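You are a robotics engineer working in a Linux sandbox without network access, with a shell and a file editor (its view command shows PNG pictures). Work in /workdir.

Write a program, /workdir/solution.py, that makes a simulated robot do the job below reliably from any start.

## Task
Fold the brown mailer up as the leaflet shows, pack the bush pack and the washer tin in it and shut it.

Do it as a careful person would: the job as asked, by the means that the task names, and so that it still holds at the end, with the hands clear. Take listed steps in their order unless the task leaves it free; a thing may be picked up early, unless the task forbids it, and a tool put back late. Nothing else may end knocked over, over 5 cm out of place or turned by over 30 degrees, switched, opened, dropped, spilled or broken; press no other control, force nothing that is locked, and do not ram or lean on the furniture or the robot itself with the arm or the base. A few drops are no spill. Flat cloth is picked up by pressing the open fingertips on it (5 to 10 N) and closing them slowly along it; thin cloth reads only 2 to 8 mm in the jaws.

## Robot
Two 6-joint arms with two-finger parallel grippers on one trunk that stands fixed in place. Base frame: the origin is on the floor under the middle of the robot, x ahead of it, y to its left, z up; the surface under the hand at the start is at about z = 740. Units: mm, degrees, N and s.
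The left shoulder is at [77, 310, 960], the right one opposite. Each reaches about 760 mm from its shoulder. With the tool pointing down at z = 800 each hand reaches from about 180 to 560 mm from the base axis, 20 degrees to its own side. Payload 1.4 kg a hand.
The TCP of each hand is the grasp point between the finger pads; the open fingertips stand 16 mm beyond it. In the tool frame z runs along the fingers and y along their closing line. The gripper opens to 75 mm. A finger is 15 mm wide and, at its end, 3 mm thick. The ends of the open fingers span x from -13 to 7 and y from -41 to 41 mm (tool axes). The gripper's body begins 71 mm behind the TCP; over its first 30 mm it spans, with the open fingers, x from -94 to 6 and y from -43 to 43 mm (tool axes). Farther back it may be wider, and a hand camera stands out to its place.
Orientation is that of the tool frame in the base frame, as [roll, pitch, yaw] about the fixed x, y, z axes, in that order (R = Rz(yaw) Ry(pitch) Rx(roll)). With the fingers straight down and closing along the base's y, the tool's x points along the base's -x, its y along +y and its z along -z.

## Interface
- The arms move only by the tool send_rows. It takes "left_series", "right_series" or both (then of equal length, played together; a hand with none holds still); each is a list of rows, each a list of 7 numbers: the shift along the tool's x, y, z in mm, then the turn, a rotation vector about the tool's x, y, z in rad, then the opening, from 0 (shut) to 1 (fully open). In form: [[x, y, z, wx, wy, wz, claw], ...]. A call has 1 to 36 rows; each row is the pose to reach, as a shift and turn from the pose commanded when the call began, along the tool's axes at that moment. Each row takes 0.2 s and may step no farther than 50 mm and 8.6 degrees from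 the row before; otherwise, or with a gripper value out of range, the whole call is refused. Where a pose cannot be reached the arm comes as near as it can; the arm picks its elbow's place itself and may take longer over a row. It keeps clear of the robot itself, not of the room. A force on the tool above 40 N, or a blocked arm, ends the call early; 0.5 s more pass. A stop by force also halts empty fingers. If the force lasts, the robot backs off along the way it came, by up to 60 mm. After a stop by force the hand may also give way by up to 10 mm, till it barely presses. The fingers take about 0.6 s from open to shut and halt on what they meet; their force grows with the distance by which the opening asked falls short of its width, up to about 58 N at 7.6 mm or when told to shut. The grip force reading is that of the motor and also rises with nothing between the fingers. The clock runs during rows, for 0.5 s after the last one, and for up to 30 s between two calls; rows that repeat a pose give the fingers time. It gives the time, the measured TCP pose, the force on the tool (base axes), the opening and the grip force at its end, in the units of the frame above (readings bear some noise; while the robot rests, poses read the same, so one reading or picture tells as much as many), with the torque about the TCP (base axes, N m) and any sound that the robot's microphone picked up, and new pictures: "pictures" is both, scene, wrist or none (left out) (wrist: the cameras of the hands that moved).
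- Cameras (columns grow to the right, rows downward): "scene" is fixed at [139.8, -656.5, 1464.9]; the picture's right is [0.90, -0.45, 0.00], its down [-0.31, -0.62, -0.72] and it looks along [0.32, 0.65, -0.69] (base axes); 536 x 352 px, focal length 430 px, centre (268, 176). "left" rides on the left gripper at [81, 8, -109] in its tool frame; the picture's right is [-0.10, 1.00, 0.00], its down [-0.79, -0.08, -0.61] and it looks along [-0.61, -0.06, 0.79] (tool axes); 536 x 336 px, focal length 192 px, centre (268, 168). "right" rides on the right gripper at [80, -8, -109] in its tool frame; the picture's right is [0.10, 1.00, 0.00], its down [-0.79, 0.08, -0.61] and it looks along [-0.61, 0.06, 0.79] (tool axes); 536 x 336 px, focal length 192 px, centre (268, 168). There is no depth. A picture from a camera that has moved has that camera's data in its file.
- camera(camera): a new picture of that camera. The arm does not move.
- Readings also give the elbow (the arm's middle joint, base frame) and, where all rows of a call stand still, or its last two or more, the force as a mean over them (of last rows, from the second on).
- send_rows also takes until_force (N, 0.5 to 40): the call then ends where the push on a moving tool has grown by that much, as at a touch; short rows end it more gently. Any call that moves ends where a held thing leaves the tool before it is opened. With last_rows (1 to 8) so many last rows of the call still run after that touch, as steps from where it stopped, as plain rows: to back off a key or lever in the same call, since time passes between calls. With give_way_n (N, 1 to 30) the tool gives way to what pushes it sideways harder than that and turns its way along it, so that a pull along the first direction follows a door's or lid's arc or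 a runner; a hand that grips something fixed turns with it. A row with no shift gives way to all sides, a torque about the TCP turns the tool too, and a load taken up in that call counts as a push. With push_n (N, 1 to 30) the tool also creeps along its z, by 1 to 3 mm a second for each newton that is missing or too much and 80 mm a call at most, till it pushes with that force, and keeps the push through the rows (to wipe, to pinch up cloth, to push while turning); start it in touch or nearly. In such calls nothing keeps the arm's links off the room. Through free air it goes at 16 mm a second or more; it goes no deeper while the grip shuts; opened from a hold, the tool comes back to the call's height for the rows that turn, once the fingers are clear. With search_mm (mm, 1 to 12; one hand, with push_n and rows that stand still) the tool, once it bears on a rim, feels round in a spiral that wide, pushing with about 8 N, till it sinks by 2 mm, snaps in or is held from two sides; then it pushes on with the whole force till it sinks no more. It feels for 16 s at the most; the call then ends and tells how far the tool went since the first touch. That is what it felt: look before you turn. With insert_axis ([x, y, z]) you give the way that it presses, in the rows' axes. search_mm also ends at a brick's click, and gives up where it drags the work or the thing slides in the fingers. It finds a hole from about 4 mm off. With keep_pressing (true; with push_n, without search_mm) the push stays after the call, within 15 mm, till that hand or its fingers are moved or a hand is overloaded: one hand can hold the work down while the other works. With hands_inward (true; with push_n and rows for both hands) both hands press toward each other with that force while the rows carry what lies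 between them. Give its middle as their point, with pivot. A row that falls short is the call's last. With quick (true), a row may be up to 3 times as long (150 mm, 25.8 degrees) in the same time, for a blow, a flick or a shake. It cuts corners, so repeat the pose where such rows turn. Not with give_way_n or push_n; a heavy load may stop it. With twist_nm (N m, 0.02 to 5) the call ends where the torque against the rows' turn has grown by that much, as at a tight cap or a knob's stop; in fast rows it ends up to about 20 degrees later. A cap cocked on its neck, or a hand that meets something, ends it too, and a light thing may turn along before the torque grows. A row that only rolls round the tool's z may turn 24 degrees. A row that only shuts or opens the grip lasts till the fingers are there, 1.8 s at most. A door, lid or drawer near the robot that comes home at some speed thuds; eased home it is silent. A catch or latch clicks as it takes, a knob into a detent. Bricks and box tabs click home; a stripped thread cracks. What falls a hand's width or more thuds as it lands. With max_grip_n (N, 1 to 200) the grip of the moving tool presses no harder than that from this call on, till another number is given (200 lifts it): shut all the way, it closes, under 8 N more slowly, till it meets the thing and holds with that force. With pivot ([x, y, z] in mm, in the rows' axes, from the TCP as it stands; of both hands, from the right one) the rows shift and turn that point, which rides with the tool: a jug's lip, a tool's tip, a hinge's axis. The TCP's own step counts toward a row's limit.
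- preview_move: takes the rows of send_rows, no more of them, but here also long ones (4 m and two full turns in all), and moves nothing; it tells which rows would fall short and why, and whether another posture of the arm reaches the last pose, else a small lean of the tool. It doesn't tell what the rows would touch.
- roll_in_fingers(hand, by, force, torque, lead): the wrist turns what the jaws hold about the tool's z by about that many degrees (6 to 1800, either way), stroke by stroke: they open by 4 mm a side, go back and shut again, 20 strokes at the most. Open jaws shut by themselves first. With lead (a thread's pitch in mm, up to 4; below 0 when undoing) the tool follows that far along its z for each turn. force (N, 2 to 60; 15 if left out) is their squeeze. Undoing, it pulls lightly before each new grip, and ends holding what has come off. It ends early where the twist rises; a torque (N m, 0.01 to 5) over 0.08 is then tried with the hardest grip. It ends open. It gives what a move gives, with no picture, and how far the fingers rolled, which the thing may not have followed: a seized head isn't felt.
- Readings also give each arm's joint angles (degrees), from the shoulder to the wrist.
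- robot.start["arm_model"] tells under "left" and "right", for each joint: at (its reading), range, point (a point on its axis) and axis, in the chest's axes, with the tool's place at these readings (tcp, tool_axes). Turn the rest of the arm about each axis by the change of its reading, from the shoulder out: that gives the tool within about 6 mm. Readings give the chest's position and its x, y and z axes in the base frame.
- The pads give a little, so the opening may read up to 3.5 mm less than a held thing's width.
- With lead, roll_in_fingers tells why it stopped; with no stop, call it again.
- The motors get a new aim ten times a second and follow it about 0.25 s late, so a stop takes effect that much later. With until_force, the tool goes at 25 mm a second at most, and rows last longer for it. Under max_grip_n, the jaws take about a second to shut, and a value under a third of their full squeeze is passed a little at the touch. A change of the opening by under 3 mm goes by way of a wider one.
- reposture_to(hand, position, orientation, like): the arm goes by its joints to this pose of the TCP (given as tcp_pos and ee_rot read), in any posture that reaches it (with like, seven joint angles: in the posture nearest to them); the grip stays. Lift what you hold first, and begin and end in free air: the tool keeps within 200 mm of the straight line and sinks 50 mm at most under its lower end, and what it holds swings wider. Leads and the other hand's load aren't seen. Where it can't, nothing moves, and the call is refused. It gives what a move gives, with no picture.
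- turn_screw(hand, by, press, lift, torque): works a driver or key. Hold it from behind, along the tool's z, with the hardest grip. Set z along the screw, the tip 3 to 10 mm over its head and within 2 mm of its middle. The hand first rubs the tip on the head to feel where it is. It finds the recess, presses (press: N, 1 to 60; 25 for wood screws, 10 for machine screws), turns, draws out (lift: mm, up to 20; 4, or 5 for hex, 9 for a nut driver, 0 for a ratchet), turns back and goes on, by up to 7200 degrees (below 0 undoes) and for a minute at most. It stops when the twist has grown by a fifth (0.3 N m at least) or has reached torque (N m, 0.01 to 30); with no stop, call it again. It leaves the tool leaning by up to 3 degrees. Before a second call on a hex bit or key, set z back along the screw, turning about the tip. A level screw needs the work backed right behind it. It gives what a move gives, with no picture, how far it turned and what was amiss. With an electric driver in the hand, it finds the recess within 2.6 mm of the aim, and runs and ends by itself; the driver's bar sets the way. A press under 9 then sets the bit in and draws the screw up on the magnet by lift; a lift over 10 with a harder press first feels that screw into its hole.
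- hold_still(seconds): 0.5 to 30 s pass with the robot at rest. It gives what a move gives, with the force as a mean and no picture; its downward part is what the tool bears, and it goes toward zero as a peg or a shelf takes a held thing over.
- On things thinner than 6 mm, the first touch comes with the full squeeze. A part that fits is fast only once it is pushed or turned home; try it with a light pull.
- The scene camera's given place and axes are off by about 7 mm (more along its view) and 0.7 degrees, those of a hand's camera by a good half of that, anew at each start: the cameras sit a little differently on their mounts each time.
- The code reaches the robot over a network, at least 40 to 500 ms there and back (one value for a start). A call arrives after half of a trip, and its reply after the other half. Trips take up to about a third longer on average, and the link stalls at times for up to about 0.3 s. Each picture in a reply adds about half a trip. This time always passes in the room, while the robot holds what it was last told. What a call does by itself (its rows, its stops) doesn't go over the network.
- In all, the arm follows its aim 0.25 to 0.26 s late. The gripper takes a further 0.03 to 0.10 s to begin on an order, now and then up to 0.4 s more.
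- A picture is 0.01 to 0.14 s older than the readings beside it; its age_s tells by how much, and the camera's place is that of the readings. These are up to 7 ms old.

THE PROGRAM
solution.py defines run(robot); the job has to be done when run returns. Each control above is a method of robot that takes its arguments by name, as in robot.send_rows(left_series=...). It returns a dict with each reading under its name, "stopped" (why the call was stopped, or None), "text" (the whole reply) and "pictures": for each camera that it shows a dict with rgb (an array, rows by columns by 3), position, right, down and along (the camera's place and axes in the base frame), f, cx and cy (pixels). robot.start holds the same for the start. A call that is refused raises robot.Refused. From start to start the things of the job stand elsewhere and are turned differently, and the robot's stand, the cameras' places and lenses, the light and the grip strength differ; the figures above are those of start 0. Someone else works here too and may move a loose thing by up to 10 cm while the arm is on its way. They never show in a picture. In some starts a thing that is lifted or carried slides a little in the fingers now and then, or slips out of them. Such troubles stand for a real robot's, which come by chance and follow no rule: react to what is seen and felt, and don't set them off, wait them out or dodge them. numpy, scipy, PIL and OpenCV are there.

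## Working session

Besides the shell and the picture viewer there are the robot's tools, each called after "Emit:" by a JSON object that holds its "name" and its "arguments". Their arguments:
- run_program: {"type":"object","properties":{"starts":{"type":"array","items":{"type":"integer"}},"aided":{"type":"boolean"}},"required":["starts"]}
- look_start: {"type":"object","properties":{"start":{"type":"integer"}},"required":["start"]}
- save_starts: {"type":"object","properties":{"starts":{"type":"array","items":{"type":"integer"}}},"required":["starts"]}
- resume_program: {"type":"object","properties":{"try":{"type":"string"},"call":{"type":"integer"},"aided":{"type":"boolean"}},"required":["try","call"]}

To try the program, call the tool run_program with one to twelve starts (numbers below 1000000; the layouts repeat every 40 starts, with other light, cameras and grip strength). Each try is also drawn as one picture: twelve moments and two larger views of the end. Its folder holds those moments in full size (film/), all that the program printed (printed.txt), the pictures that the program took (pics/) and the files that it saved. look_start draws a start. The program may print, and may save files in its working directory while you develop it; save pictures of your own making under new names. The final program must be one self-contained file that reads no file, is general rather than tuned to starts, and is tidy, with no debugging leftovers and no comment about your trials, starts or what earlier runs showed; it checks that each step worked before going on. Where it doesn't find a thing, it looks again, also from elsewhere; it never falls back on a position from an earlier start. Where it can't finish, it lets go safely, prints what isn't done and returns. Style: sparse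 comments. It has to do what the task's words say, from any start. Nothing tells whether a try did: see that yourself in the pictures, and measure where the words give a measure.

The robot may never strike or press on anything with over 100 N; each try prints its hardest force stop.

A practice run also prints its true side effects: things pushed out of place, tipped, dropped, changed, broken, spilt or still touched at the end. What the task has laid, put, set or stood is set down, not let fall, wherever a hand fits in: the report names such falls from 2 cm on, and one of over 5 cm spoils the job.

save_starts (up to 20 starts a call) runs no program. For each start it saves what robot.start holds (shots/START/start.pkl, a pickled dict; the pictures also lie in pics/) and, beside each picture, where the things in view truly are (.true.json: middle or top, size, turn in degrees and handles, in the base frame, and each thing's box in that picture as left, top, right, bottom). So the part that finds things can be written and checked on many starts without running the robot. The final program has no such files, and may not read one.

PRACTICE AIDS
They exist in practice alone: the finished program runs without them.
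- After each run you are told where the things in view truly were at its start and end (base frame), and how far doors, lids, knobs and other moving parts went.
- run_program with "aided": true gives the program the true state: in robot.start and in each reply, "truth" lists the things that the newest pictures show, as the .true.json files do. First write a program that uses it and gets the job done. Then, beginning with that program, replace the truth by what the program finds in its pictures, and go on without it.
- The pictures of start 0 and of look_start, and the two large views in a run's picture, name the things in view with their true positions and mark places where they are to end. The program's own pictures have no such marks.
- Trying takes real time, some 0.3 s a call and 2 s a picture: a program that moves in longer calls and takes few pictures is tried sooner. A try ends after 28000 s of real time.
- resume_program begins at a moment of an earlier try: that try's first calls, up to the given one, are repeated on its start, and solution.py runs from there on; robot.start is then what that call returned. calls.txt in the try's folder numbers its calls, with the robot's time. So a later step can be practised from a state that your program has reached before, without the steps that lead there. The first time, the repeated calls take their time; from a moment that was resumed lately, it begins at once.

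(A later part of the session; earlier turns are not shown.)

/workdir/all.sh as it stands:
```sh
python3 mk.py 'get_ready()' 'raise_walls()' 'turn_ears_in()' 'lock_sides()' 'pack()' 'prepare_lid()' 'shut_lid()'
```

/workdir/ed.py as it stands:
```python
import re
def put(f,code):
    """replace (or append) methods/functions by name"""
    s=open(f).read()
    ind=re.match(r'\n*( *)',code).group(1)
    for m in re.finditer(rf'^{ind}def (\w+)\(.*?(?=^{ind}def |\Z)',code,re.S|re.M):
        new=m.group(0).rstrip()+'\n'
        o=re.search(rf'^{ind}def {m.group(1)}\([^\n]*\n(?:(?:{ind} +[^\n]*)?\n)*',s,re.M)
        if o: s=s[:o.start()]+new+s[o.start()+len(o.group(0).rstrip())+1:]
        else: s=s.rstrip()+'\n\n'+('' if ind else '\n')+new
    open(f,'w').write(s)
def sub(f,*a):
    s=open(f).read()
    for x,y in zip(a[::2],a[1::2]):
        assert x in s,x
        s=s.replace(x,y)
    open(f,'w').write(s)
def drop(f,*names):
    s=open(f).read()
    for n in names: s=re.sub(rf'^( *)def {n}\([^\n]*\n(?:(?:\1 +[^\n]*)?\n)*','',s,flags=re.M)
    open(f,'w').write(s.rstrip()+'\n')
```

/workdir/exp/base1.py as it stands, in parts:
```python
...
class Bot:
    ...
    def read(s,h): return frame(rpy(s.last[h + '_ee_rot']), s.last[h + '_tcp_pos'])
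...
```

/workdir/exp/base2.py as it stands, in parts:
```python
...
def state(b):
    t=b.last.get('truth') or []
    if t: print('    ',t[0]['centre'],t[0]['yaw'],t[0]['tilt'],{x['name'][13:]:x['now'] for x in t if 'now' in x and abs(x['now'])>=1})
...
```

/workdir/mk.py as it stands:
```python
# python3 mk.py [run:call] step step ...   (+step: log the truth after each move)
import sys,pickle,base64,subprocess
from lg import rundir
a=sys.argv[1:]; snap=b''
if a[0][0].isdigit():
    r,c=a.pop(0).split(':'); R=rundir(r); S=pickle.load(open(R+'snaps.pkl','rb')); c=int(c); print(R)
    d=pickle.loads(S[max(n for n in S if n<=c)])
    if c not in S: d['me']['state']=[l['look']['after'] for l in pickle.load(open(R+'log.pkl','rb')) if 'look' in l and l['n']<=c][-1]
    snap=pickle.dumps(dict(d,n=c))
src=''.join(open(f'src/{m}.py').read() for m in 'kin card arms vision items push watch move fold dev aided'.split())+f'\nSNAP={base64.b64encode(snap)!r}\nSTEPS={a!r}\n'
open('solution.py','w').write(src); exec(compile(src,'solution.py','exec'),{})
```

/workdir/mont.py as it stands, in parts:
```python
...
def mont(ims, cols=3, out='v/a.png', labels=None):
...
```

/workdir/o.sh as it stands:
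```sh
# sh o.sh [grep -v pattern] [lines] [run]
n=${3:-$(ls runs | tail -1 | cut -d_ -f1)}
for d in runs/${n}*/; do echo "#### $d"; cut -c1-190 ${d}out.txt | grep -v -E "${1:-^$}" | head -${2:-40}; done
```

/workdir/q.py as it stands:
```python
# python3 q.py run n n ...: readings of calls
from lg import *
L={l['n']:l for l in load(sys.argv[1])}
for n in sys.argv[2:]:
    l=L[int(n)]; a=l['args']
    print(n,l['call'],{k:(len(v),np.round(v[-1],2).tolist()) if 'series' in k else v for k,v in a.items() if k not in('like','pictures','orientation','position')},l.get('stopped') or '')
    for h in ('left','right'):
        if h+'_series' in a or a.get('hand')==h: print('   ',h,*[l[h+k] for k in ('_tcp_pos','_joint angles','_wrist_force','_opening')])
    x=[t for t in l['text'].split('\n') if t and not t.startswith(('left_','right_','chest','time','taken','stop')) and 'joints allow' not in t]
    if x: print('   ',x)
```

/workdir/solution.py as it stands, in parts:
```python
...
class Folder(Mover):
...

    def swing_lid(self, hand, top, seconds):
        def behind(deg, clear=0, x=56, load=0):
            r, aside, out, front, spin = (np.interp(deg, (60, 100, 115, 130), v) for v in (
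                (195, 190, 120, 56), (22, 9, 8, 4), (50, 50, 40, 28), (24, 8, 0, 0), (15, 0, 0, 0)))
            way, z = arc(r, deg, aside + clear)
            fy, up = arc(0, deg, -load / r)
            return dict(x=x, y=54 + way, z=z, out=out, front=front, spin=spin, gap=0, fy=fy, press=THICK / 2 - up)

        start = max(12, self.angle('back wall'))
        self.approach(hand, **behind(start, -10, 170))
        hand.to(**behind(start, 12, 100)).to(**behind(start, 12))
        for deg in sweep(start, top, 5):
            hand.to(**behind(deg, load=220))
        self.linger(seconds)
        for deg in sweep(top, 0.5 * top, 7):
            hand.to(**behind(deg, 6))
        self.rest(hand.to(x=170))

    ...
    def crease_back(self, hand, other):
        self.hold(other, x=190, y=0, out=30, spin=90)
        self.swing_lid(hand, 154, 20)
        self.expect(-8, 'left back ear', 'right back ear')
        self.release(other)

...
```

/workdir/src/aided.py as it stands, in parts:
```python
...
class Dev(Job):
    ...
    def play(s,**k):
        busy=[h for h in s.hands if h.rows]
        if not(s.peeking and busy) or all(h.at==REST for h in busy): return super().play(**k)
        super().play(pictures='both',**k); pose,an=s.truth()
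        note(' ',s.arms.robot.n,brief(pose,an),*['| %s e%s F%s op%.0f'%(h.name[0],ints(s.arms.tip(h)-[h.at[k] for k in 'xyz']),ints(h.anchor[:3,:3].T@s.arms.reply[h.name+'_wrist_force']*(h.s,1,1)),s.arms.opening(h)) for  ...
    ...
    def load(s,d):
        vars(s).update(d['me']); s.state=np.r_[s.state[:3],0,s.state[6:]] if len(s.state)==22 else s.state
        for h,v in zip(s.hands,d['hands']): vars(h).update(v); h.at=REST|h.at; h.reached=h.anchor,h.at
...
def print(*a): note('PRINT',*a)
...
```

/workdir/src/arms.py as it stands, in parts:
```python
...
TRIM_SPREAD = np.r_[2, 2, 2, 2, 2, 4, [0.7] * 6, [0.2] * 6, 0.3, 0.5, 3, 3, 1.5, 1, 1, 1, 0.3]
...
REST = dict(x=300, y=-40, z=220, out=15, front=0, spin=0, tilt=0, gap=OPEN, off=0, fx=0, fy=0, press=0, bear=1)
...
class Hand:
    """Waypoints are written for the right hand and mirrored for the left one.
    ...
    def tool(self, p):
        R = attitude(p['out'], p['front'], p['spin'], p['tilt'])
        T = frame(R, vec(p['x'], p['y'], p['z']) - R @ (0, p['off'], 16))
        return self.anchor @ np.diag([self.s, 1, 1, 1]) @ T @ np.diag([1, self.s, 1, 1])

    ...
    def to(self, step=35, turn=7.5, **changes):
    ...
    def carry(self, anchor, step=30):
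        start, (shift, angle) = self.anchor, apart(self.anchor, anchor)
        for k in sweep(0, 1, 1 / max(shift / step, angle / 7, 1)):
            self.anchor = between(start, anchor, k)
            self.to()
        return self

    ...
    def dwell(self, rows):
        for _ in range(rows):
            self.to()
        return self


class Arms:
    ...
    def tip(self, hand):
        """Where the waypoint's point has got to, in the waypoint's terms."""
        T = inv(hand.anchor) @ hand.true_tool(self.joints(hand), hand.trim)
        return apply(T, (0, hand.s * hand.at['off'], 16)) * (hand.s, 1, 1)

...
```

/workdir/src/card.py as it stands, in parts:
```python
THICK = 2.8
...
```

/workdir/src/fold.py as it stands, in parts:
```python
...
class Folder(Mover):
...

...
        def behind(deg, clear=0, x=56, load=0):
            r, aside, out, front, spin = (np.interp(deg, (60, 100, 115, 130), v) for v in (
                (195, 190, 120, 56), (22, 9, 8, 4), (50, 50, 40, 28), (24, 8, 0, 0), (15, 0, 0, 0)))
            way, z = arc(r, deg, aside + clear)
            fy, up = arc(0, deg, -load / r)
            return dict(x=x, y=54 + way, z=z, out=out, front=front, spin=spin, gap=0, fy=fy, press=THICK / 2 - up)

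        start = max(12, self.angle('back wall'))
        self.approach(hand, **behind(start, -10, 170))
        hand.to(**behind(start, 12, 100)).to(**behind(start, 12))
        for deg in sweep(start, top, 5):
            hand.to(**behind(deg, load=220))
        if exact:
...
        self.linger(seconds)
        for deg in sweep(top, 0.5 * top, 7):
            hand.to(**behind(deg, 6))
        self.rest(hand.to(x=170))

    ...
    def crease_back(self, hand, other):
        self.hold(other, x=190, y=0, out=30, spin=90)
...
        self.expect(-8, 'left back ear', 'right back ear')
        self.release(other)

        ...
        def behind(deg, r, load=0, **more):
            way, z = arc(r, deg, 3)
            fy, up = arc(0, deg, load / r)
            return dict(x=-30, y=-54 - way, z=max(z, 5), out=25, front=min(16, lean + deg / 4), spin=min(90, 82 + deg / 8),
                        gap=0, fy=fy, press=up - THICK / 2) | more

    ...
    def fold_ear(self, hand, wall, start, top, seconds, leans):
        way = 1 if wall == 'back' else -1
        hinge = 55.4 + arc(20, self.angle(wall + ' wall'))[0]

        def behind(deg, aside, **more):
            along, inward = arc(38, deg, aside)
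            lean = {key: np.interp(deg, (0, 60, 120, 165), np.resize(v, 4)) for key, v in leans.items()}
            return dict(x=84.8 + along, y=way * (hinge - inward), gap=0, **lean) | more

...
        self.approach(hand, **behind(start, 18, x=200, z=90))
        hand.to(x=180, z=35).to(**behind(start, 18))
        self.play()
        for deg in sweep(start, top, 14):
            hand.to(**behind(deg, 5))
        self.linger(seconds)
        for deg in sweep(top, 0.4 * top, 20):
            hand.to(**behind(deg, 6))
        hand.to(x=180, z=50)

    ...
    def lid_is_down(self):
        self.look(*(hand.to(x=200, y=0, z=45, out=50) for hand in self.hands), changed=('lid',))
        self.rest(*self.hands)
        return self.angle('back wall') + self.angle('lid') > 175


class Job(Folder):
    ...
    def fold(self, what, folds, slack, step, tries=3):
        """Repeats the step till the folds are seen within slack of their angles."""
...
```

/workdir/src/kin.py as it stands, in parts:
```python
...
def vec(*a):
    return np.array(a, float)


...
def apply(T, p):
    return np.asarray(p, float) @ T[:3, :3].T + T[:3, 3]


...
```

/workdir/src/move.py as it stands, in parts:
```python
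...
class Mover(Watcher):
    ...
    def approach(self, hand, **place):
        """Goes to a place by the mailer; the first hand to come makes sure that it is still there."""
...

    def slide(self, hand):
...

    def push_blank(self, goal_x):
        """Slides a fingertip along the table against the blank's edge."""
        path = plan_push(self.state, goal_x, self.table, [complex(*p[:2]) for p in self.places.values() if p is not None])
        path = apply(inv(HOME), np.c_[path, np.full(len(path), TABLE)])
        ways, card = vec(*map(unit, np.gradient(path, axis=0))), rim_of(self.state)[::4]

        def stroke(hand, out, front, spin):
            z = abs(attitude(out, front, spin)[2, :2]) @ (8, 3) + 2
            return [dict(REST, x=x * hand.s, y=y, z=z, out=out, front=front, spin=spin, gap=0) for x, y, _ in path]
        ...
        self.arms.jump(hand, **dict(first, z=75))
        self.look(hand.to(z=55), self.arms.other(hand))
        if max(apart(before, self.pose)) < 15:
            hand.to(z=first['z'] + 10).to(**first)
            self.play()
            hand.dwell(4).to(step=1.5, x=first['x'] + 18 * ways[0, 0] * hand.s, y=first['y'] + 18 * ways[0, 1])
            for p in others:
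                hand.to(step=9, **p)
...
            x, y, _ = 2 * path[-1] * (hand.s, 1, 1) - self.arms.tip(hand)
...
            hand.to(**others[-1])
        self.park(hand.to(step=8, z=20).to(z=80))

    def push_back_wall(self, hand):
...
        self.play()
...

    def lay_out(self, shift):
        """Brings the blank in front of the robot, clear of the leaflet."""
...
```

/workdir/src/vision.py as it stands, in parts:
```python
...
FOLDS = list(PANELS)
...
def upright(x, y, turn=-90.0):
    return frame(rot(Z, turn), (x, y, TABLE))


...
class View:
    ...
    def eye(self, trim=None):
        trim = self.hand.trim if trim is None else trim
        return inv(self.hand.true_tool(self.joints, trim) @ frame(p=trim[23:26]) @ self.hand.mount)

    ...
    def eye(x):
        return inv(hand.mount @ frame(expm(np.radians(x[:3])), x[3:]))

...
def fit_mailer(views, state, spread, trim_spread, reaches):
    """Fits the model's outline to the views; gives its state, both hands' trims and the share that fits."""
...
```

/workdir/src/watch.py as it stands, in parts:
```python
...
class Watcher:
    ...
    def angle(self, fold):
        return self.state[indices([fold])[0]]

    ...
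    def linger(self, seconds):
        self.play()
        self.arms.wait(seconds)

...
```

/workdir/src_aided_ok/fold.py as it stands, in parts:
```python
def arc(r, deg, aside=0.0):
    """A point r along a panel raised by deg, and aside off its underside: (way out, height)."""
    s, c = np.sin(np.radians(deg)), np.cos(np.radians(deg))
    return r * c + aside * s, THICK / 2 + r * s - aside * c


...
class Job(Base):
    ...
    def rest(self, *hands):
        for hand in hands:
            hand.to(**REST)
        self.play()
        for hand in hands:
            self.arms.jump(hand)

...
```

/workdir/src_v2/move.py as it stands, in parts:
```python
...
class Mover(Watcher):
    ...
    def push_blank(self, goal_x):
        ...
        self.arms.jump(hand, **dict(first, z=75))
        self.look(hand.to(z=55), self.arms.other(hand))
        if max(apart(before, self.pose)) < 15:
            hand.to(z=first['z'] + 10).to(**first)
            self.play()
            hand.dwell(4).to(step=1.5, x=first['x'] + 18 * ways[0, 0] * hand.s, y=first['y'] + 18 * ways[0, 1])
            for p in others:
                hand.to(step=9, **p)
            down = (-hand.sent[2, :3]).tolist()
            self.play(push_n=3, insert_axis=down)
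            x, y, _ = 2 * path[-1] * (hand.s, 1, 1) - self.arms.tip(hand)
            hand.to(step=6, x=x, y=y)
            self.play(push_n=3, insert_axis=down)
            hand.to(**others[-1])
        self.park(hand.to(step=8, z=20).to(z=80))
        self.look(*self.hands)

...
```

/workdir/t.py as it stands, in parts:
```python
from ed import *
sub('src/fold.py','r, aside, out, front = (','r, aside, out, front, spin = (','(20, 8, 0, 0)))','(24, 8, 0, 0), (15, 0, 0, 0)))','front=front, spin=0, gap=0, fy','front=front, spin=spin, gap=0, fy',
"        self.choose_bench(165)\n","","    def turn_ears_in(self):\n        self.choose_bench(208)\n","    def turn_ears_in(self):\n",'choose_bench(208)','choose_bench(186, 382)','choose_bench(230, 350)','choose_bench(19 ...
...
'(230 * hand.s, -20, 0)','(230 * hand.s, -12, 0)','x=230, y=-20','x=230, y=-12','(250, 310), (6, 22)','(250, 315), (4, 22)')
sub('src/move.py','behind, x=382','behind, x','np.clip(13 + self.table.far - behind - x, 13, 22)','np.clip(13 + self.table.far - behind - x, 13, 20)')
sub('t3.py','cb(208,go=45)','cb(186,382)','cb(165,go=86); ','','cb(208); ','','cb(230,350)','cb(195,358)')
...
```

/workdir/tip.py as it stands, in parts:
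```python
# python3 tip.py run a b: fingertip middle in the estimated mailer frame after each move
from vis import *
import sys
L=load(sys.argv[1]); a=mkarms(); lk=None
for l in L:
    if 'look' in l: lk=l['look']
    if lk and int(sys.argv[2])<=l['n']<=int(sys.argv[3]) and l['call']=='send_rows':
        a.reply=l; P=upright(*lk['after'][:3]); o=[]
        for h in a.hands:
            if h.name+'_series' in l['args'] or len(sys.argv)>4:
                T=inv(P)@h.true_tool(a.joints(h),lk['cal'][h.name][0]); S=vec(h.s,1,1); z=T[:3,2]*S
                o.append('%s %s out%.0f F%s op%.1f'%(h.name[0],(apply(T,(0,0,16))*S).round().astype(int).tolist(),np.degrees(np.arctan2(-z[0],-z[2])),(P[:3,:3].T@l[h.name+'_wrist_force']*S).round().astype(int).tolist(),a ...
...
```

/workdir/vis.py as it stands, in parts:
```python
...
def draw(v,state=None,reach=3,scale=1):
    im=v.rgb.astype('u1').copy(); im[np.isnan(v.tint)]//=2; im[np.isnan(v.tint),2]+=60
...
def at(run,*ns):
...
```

View /workdir/runs/066_start54/film.png

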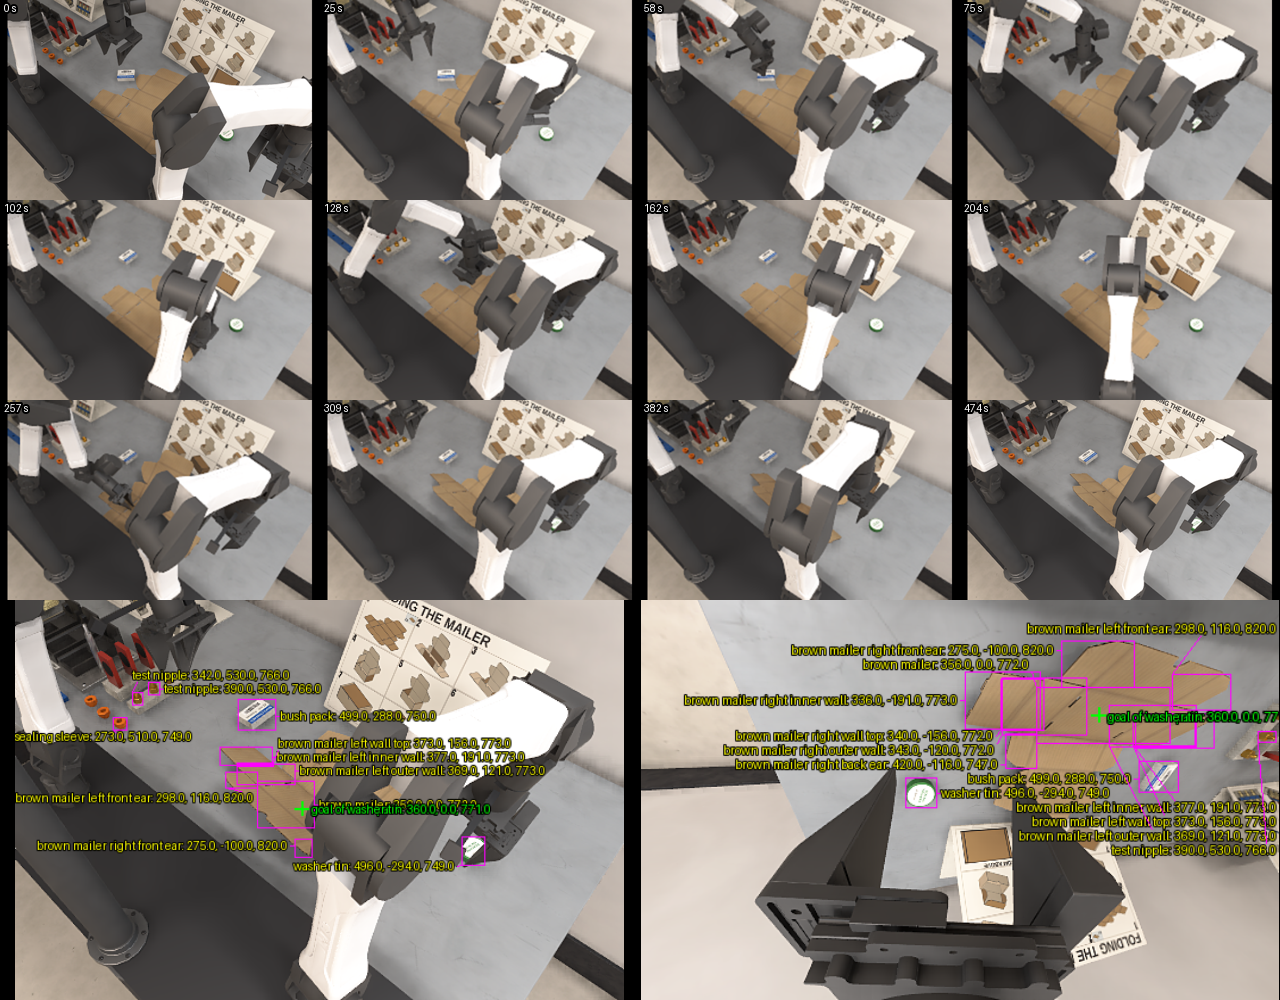

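```bash
cd /workdir; grep -n "372\|180, 380" src/fold.py; python3 - <<'E'
from ed import *
put('src/move.py','''
    def push_back_wall(self, hand):
        """One finger keeps the base down while the other pushes at the foot of the wall."""
        self.approach(hand, x=120, y=10, z=90, out=20, front=18, spin=90, gap=18, off=9)
        hand.to(x=0, z=40).to(z=16).to(z=8)
        self.play()
        hand.dwell(4).to(step=5, y=30 + arc(14, self.angle('back wall'))[0])
        self.slide(hand.carry(upright(self.bench[0, 3], self.state[1]), 9))
        self.rest(hand.to(step=8, y=15, z=20).to(z=40).to(x=120, y=-10, z=90))
''')
sub('src/move.py','''            down = (-hand.sent[2, :3]).tolist()
            self.play(push_n=3, insert_axis=down)
''','''            self.slide(hand)
''','''            hand.to(step=6, x=x, y=y)
            self.play(push_n=3, insert_axis=down)
''','''            self.slide(hand.to(step=6, x=x, y=y))
''','''    def push_blank(self''','''    def slide(self, hand):
        self.play(push_n=3, insert_axis=(-hand.sent[2, :3]).tolist())

    def push_blank(self''')
sub('src/fold.py','''            hand.to(**behind(deg, load=220))
        self.linger(seconds)
''','''            hand.to(**behind(deg, load=220))
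        if exact:
            self.linger(2)
            _, y, z = self.arms.tip(hand) - (0, 54, THICK / 2)
            hand.to(**behind(top + np.clip(1.5 * (top - 2 - np.degrees(np.arctan2(z, y))), -4, 9), load=220))
        self.linger(seconds)
''','def swing_lid(self, hand, top, seconds):','def swing_lid(self, hand, top, seconds, exact=False):','self.swing_lid(hand, 154, 20)','self.swing_lid(hand, 147, 18, exact=True)',
"""        self.approach(hand, **behind(start, 18, x=200, z=90))
""","""        if start < 0:
            start = min(start, self.angle(f'{hand.name} {wall} ear') + 3)
        self.approach(hand, **behind(start, 18, x=200, z=90))
""")
E
python3 - <<'E'
for m in 'kin card arms'.split(): exec(open(f'src/{m}.py').read())
h=Hand('right',np.eye(4)); p=dict(REST,x=0,y=10,z=3,out=20,front=18,spin=90,gap=18,off=9); T=h.tool(p)
print(apply(T,vec((0,9,16),(0,-9,16),(7,12,16),(-13,12,16),(7,-12,16),(-13,-12,16))).round(1))
E
```

```text
331:        self.choose_bench(294, 372)
340:        self.choose_bench(180, 380)
[[  0.   10.    3. ]
 [  1.9  27.1   8.2]
 [  6.3   7.1  -0.3]
 [-12.5   7.1   6.6]
 [  8.8  30.    6.7]
 [-10.   30.   13.5]]
```

```bash
cd /workdir; python3 mk.py 66s54:210 '+raise_walls()' 'turn_ears_in()' 'lock_sides()' 'pack()' 'prepare_lid()' 'shut_lid()'
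```

```text
runs/066_start54/
```

Emit:
{"name": "resume_program", "arguments": {"try": "066_start54", "call": 210, "aided": true}}

```text
start 54: the program ran to its end; ended at 979 s after 339 calls; force stops 0; side effects: none; picture: runs/067_start54/film.png
truly, at the start (base frame, mm): brown mailer middle [291.0, 4.0, 741.0], turned -79.0 degrees; bush pack middle [410.0, 208.0, 750.0], turned 133.0 degrees; brown mailer inside top [295.0, 5.0, 743.0], turned -79.0 degrees; washer tin middle [440.0, -287.0, 749.0], turned -15.0 degrees; brown mailer left outer wall middle [267.0, 123.0, 741.0], turned to -0.0 degrees (shut 90.0, open 0.0); brown mailer left back ear middle [353.0, 128.0, 741.0], turned to 0.0 degrees (shut 90.0, open 0.0); brown mailer left wall top middle [260.0, 158.0, 741.0], turned to 0.0 degrees (shut 90.0, open 0.0); brown mailer left inner wall middle [253.0, 192.0, 741.0], turned to 0.0 degrees (shut 90.0, open 0.0); brown mailer left front ear middle [186.0, 94.0, 741.0], turned to -0.0 degrees (shut 90.0, open 0.0); brown mailer left lid wing middle [439.0, 137.0, 741.0], turned to 0.0 degrees (shut 90.0, open 0.0); brown mailer back wall middle [376.0, 21.0, 741.0], turned to -0.0 degrees (shut 90.0, open 0.0); brown mailer lid middle [459.0, 38.0, 741.0], turned to -0.0 degrees (shut 90.0, open 0.0); brown mailer front wall middle [207.0, -13.0, 741.0], turned to 0.0 degrees (shut 90.0, open 0.0); brown mailer right back ear middle [396.0, -86.0, 741.0], turned to 0.0 degrees (shut 90.0, open 0.0); brown mailer tuck flap middle [539.0, 54.0, 741.0], turned to -0.0 degrees (shut 90.0, open 0.0); brown mailer right outer wall middle [315.0, -115.0, 741.0], turned to -0.0 degrees (shut 90.0, open 0.0)
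truly, at the end (base frame, mm): brown mailer left wall top middle [357.0, 88.0, 807.0], turned to 80.0 degrees (shut 90.0, open 0.0); brown mailer right wall top middle [352.0, -82.0, 807.0], turned to 79.7 degrees (shut 90.0, open 0.0); brown mailer left outer wall middle [357.0, 91.0, 774.0], turned to 89.6 degrees (shut 90.0, open 0.0); brown mailer right outer wall middle [352.0, -86.0, 774.0], turned to 89.6 degrees (shut 90.0, open 0.0); brown mailer left inner wall middle [357.0, 84.0, 776.0], turned to 99.2 degrees (shut 90.0, open 0.0); brown mailer right inner wall middle [352.0, -79.0, 776.0], turned to 99.6 degrees (shut 90.0, open 0.0); test nipple middle [342.0, 530.0, 766.0], turned -90.0 degrees; sealing sleeve middle [273.0, 510.0, 749.0], turned -90.0 degrees; test nipple middle [390.0, 530.0, 766.0], turned -90.0 degrees; nipple holder middle [390.0, 530.0, 750.0], turned -90.0 degrees; test nipple middle [438.0, 530.0, 766.0], turned -90.0 degrees; brown mailer lid middle [358.0, 3.0, 804.0], turned to 94.0 degrees (shut 90.0, open 0.0); sealing sleeve middle [269.0, 570.0, 749.0], turned -90.0 degrees; blanking slide middle [341.0, 615.0, 799.0], turned -90.0 degrees; blanking slide middle [389.0, 615.0, 799.0], turned -90.0 degrees; brown mailer front wall middle [300.0, 4.0, 774.0], turned to 89.1 degrees (shut 90.0, open 0.0)
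truly, parts that move: brown mailer left outer wall turns from 90 (shut) to 0 (open) degrees: -0 at the start, -0.3 to 90.4 on the way, 89.6 at the end; brown mailer left back ear turns from 90 (shut) to 0 (open) degrees: 0 at the start, -32.7 to 157.2 on the way, 89.5 at the end; brown mailer left wall top turns from 90 (shut) to 0 (open) degrees: 0 at the start, -0.6 to 98.9 on the way, 80 at the end; brown mailer left inner wall turns from 90 (shut) to 0 (open) degrees: 0 at the start, 0 to 110.6 on the way, 99.2 at the end; brown mailer left front ear turns from 90 (shut) to 0 (open) degrees: -0 at the start, -27.8 to 161.7 on the way, 89.5 at the end; brown mailer left lid wing turns from 90 (shut) to 0 (open) degrees: 0 at the start, 0 to 162.9 on the way, 94.7 at the end; brown mailer back wall turns from 90 (shut) to 0 (open) degrees: -0 at the start, -0 to 149.4 on the way, 88.5 at the end; brown mailer lid turns from 90 (shut) to 0 (open) degrees: -0 at the start, -1.5 to 94.1 on the way, 94 at the end
```

```bash
cd /workdir; sh o.sh 'look 0.[6-9]' 75 | cut -c1-130; awk '/== shut/,0' runs/066_start73/out.txt | cut -c1-150
```

```text
#### runs/067_start54/
== +raise_walls() @ 210 t 265
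-- lift the back wall
-- raise the back wall
-- lift the front wall
  218 (310.7 -5.1 0.1 y-87.6 t0)  | r e[0,0,1] F[0,1,2] op18
  219 (373.6 1.1 0.2 y-88.4 t0) B35 | r e[-3,1,-3] F[3,-5,4] op18
  229 (373.3 0.6 0.2 y-88.4 t0)  | r e[2,-2,-1] F[1,-2,11] op74
  230 (373.3 0.6 0.3 y-88.4 t0)  | r e[4,-5,-3] F[-2,0,29] op74
  231 (372.1 0.3 0.3 y-88.5 t0)  | r e[5,-4,-3] F[0,-2,29] op71
  232 (371.6 1.8 0.2 y-87.0 t0) F18 | r e[0,3,-7] F[-1,3,20] op48
  234 (371.4 1.8 0.1 y-87.1 t0)  | r e[1,-1,-1] F[-2,5,-1] op74
-- stand the back wall up
  244 (371.4 1.8 0.2 y-87.1 t0)  | l e[3,-1,1] F[3,-1,22] op75
  245 (371.4 1.8 0.2 y-87.1 t0)  | l e[5,-5,-3] F[1,2,27] op75
  247 (371.5 1.9 0.1 y-87.1 t0) B143 rbe-11 lbe-11 | r e[1,-2,5] F[6,6,14] op0
  249 (371.5 1.8 0.1 y-87.0 t0) B147 rbe-23 lbe-23 | r e[1,-4,3] F[5,2,13] op0
-- stand the front wall up
  262 (371.0 1.0 0.1 y-87.1 t0)  | l e[1,-1,1] F[2,0,18] op75
  263 (371.0 1.0 0.1 y-87.1 t0)  | l e[3,-5,-3] F[2,3,28] op75
  265 (375.4 1.4 -0.1 y-86.0 t0) F141 rfe-5 lfe-5 | r e[4,-5,4] F[8,-12,26] op0
== turn_ears_in() @ 274 t 418
-- fold the right ears in
-- fold the left ears in
-- square the back wall
== lock_sides() @ 334 t 570
-- roll the right wall in
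  ! 347 heard: click, click
-- click the right tabs home
-- roll the left wall in
  ! 365 heard: click, click
-- click the left tabs home
== pack() @ 374 t 648
-- pack the washer tin
381 washer tin [498,-294,0] [496,-294,749,-16,0]
384 washer tin [500,-294,0] [496,-294,749,-16,0]
-- pack the bush pack
408 bush pack [500,288,180] [499,288,750,180,0]
411 bush pack [500,288,180] [499,288,750,180,0]
== prepare_lid() @ 429 t 724
-- fold the right lid wing
-- fold the left lid wing
-- fold the tuck flap
== shut_lid() @ 475 t 838
-- tuck the lid in
-- press the lid home
== end @ 549 t 979
== shut_lid() @ 507 t 952
-- tuck the lid in
510 look 0.91 (393.7 -14.6 -0.1 y-87.0 t0)  | err [-6,6,1] Tk=51 rW=101
514 look 0.91 (393.8 -14.6 -0.0 y-87.1 t0) B83 Tk49 | err [-7,4,2] rW=101
520 look 0.93 (375.0 -6.3 -0.1 y-91.7 t0)  | err [-5,5,1] rW=101
524 look 0.93 (375.0 -6.2 -0.0 y-91.7 t0)  | err [-3,5,1] rW=101
543 look 0.94 (369.7 -8.0 -0.1 y-94.2 t0)  | err [-7,5,2] B=89 Lid=87 Tk=87 rW=101
-- press the lid home
547 look 0.83 (369.7 -8.0 -0.1 y-94.2 t0) Lid93 | err [-4,4,1] Lid=88 Tk=87 rW=101
554 look 0.86 (369.9 -8.1 0.0 y-94.3 t0) B89 Tk86 | err [-6,4,2] Lid=86 rW=101
562 look 0.83 (369.7 -8.1 -0.1 y-94.2 t0)  | err [-4,4,1] Lid=88 rW=101
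569 look 0.91 (369.9 -8.1 0.0 y-94.3 t0)  | err [-7,5,2] Lid=85 rW=101
577 look 0.84 (369.7 -8.1 -0.1 y-94.2 t0)  | err [-4,4,1] Lid=88 rW=101
584 look 0.90 (369.9 -8.0 0.0 y-94.3 t0)  | err [-5,4,2] Lid=86 rW=101
592 look 0.82 (369.7 -8.0 -0.1 y-94.2 t0)  | err [-3,4,1] Lid=88 rW=101
FAILED Unfinished('could not press the lid home')
```

```bash
cd /workdir; grep -A3 'stand the front' runs/067_start54/out.txt | cut -c1-130;  awk '/== shut/,0' runs/067_start54/out.txt | cut -c1-150; python3 - <<'E'
from vis import *
ims=[]
for run,ns in (('66s73',(546,547)),('66s55',(499,500))):
    L=load(run); n=[l['n'] for l in L if 'look' in l and l['look']['k'].get('changed')==('lid',)][0]
    vs,b,a=at(run,n-1,n)
    ims+=[draw(v,a) for v in vs]
mont(ims,2)
E
```

```text
-- stand the front wall up
261 look 0.95 (371.0 1.1 0.2 y-87.1 t0) B89 | err [1,2,0] rbe=-8 lbe=-8
  262 (371.0 1.0 0.1 y-87.1 t0)  | l e[1,-1,1] F[2,0,18] op75
  263 (371.0 1.0 0.1 y-87.1 t0)  | l e[3,-5,-3] F[2,3,28] op75
== shut_lid() @ 475 t 838
-- tuck the lid in
478 look 0.93 (380.0 4.8 -0.1 y-85.7 t0)  | err [2,3,0] Tk=50 rW=100
482 look 0.91 (379.9 4.8 -0.0 y-85.8 t0) B83 Tk48 | err [2,4,0] rW=100
488 look 0.93 (360.1 4.4 -0.1 y-88.8 t0)  | err [2,3,0] rW=100
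492 look 0.90 (360.0 4.4 -0.1 y-88.9 t0)  | err [3,4,0] rW=100
511 look 0.94 (354.4 2.6 -0.1 y-91.7 t0)  | err [1,3,0] B=89 Lid=87 Tk=88 rW=100
-- press the lid home
515 look 0.77 (354.3 2.6 0.0 y-91.6 t0) B88 Lid94 Tk85 | err [-1,1,0] B=84 Lid=88 rW=100
522 look 0.88 (354.3 2.5 -0.0 y-91.6 t0)  | err [1,4,0] Lid=87 rW=100
530 look 0.76 (354.3 2.6 -0.0 y-91.6 t0)  | err [-4,2,0] B=84 Lid=87 rW=100
537 look 0.87 (354.4 2.6 -0.0 y-91.6 t0)  | err [1,4,0] Lid=87 rW=100
545 look 0.81 (354.4 2.6 -0.0 y-91.6 t0)  | err [1,1,0] B=83 rW=100
== end @ 549 t 979
```

View /workdir/v/a.png

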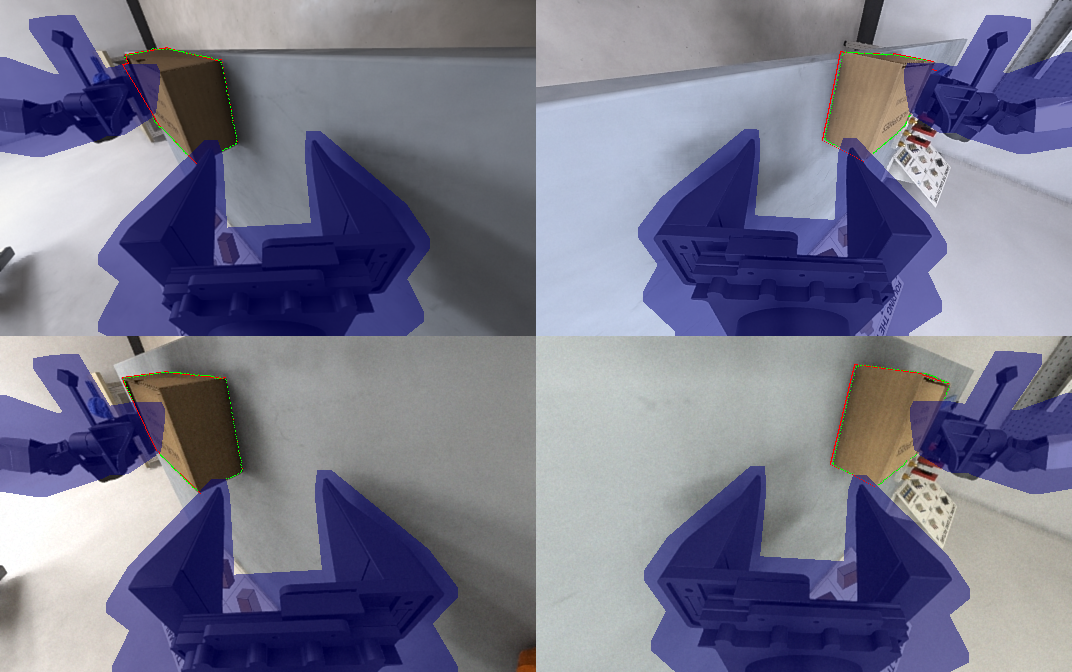

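```bash
cd /workdir; cat > t8.py <<'E'
from vis import *
import sys,glob
for d in sorted(glob.glob('runs/0[4-9]*/log.pkl')):
    run=d.split('/')[1].replace('_start','s'); L=load(run)
    ns=[l['n'] for l in L if 'look' in l and l['look']['k'].get('changed')==('lid',)]
    if not ns: continue
    n=ns[0]; vs,b,a=at(run,n-1,n); o=[]; kn=[l for l in L if l['n']==n][0]['look']['known']
    for lid in (92,86,82):
        st=b.copy(); st[[3+FOLDS.index(f) for f in ('lid','front wall','back wall','tuck flap','left lid wing','right lid wing')]]=(lid,90,89,90,95,95)
        o.append('%.2f'%fit_mailer(vs,st,np.r_[5,5,2,[0]*17],TRIM_SPREAD,(12,8,5,3,3))[2])
    s2=fit_mailer(vs,st,np.r_[5,5,2,0,0,0,10,[0]*13],TRIM_SPREAD,(12,8,5,3,3))
    sys.stdout.write('%s true %.0f old %.0f+%.0f shares %s free %.1f %.2f\n'%(run,kn['lid'],a[5],a[6],o,s2[0][6],s2[2]))
E
python3 t8.py
```

```text
062s42 true 1 old 86+91 shares ['0.93', '0.83', '0.85'] free 84.1 0.88
062s87 true 2 old 79+97 shares ['0.93', '0.89', '0.82'] free 86.5 0.90
066s106 true 1 old 85+93 shares ['0.96', '0.89', '0.82'] free 86.3 0.90
066s121 true 1 old 87+91 shares ['0.89', '0.78', '0.67'] free 88.8 0.85
066s49 true 71 old 84+69 shares ['0.50', '0.48', '0.49'] free 74.4 0.44
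066s55 true 1 old 84+94 shares ['0.94', '0.86', '0.84'] free 82.2 0.85
066s63 true 100 old 85+92 shares ['0.66', '0.62', '0.55'] free 90.1 0.69
066s73 true 93 old 86+88 shares ['0.93', '0.93', '0.93'] free 85.1 0.94
067s54 true 94 old 84+88 shares ['0.95', '0.90', '0.83'] free 84.9 0.88
```

```bash
cd /workdir; sed -i "s/self.angle('lid') > 175/self.angle('lid') > 170/" src/fold.py; awk '/== lock/,/== pack/' runs/066_start121/out.txt | cut -c1-150; python3 tip.py 66s121 374 412 1| cut -c1-130; python3 q.py 66s106 58 59; python3 q.py 66s69 264 265
```

```text
== lock_sides() @ 366 t 731
-- roll the right wall in
369 look 0.93 (381.0 -1.0 -0.0 y-90.0 t0)  | err [-3,-4,0] B=88 rfe=90 rbe=98 lfe=90
373 look 0.90 (381.0 -1.0 0.1 y-90.0 t0) B88 | err [-2,-3,0] rfe=90 rbe=98 lfe=90
391 look 0.96 (383.0 1.0 -0.0 y-89.0 t0)  | err [-3,-3,0] rfe=90 rbe=98 rO=96 rT=83 rI=102 lfe=90
-- click the right tabs home
395 look 0.86 (383.0 1.0 0.1 y-89.2 t0) rfe90 rbe90 rO90 rT75 rI104 | err [-4,-3,1] rT=80 rI=100 lfe=90
  ! 396 heard: click, click
-- roll the left wall in
400 look 0.95 (383.0 1.0 -0.0 y-89.0 t0)  | err [-3,-3,0] rT=80 rI=100 lfe=90
404 look 0.85 (383.1 0.9 0.1 y-89.0 t0) rT84 rI97 | err [-4,-4,0] lfe=90
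  ! 409 stopped in row 9 (right hand): the force on the tool passed its limit at 40 N (the readings are from after the stop); the commande
PRINT While trying to roll the left wall in: stopped in row 9 (right hand): the force on the tool passed its limit at 40 N (the readings are from afte
418 look 0.77 (384.0 3.0 -0.0 y-89.0 t0) lT53 lI58 | err [-3,-3,0] F=85 lfe=90 lO=117 lT=1 lI=1
422 look 0.75 (384.3 3.1 0.1 y-89.0 t0) lfe89 | err [-4,-5,1] lO=114 lT=7 lI=2
440 look 0.85 (382.0 7.0 -0.0 y-88.0 t0)  | err [-3,-3,0] lO=48 lT=58 lI=92
444 look 0.88 (381.7 7.0 0.1 y-87.8 t0)  | err [-5,-5,1] lO=48 lT=60 lI=79
  ! 448 heard: click, click
456 look 0.95 (381.0 7.0 -0.0 y-88.0 t0) lT80 | err [-3,-3,0] lO=91 lT=57 lI=106
-- click the left tabs home
== pack() @ 457 t 943
374 l [31,-53,41] out48 F[0,0,0] op2.4 | r [301,-48,220] out15 F[0,1,0] op75.1 
375 l [40,-52,50] out57 F[-1,1,1] op2.4 | r [251,-12,91] out50 F[0,1,2] op0.0 
376 l [40,-52,50] out57 F[0,0,2] op2.4 | r [192,-12,30] out57 F[-1,-2,2] op0.0 
377 l [31,-53,42] out48 F[0,0,-1] op2.4 | r [73,-9,33] out1 F[0,-2,2] op29.7 
378 l [33,-53,41] out48 F[1,0,1] op2.4 | r [82,-9,34] out0 F[-3,3,5] op8.4 
379 l [33,-53,41] out48 F[1,-1,1] op2.4 | r [82,-10,33] out-10 F[5,-1,2] op13.5 
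380 l [31,-51,42] out48 F[0,0,3] op2.4 | r [83,-11,33] out3 F[-6,2,3] op8.4 
381 l [33,-53,41] out48 F[3,0,2] op2.4 | r [81,-13,33] out-10 F[4,2,4] op13.0 
382 l [28,-50,45] out49 F[-1,1,2] op2.4 | r [86,-12,32] out4 F[-6,1,3] op8.4 
383 l [33,-53,41] out48 F[2,0,2] op2.4 | r [81,-13,33] out-10 F[4,1,7] op12.7 
384 l [32,-53,41] out48 F[1,0,2] op2.4 | r [84,-33,93] out10 F[-2,2,-1] op40.2 
385 l [32,-53,41] out48 F[1,0,1] op2.4 | r [302,-38,221] out15 F[-2,-5,-2] op75.1 
387 l [299,-41,221] out15 F[-1,-5,-2] op72.6 | r [302,-49,220] out15 F[0,2,1] op75.1 
392 l [296,-42,220] out15 F[1,2,1] op72.6 | r [80,-13,120] out6 F[4,-4,0] op0.0 
396 l [295,-41,220] out15 F[0,2,0] op72.6 | r [300,-38,220] out15 F[1,-2,-1] op75.1 click, click 
401 l [296,-41,220] out15 F[0,1,0] op72.6 | r [71,-61,130] out48 F[0,2,0] op44.8 
405 l [295,-41,220] out15 F[1,1,0] op72.6 | r [32,-55,42] out48 F[0,0,1] op2.7 
406 l [253,-10,91] out50 F[0,1,2] op0.0 | r [40,-53,50] out57 F[-1,0,2] op2.7 
407 l [192,-13,30] out57 F[0,0,4] op0.0 | r [40,-53,50] out57 F[-1,0,2] op2.7 
408 l [75,-9,34] out-0 F[0,-1,5] op28.9 | r [32,-54,42] out48 F[1,0,0] op2.7 
409 l [83,-8,36] out-5 F[7,-1,3] op9.2 | r [33,-53,42] out48 F[3,-1,2] op2.7 stopped in row 9 (right hand): the force on the tool 
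410 l [83,-33,120] out-4 F[0,1,-2] op21.3 | r [31,-54,44] out49 F[0,0,-1] op2.7 
411 l [298,-41,220] out14 F[-1,-4,-2] op75.1 | r [31,-54,43] out49 F[2,-1,1] op2.7 
58 send_rows {'left_series': (6, [2.46, -32.17, -9.81, -0.0, 0.0, 0.0, 0.0]), 'push_n': 3, 'insert_axis': [-0.09182443414377915, -0.2778594498138228, 0.956222986255473]} 
    left [429.1, 171.8, 747.2] [30.9, 35.8, 0.0, 125.3, -3.0, 103.5, -72.3] [6.4, -1.9, 6.0] 0.0
59 send_rows {'left_series': (6, [5.14, 54.73, -63.61, 0.0, -0.0, -0.0, 0.0])} stopped in row 3 (left hand): the force on the tool passed its limit at 45 N (the readings are from after the stop); the commanded pose is now the measured one
    left [438.1, 172.7, 751.5] [30.6, 37.4, 0.0, 119.4, 4.8, 104.8, -72.4] [-0.8, -0.2, 1.7] 0.0
264 send_rows {'left_series': (6, [5.01, -29.31, -10.87, 0.0, -0.0, -0.0, 0.0]), 'push_n': 3, 'insert_axis': [-0.05131211605805873, -0.3541644342853506, 0.9337743947190787]} 
    left [442.1, 175.8, 755.5] [28.6, 34.0, 0.0, 127.6, -8.6, 101.0, -74.2] [5.1, -2.9, 5.5] 0.0
265 send_rows {'left_series': (6, [-0.75, 56.7, -60.88, 0.0, 0.0, 0.0, 0.0])} stopped in row 3 (left hand): the force on the tool passed its limit at 42 N (the readings are from after the stop); the commanded pose is now the measured one
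    left [450.2, 177.9, 758.7] [28.4, 35.7, 0.0, 121.4, 0.2, 102.9, -74.4] [0.9, 0.3, 1.7] 0.0
```

```bash
cd /workdir; python3 - <<'E'
from ed import *
sub('src/move.py',"hand.to(**others[-1])","hand.to(step=12, **dict(others[-1], z=first['z'] + 10))")
E
sh all.sh
```

```text
(no output)
```

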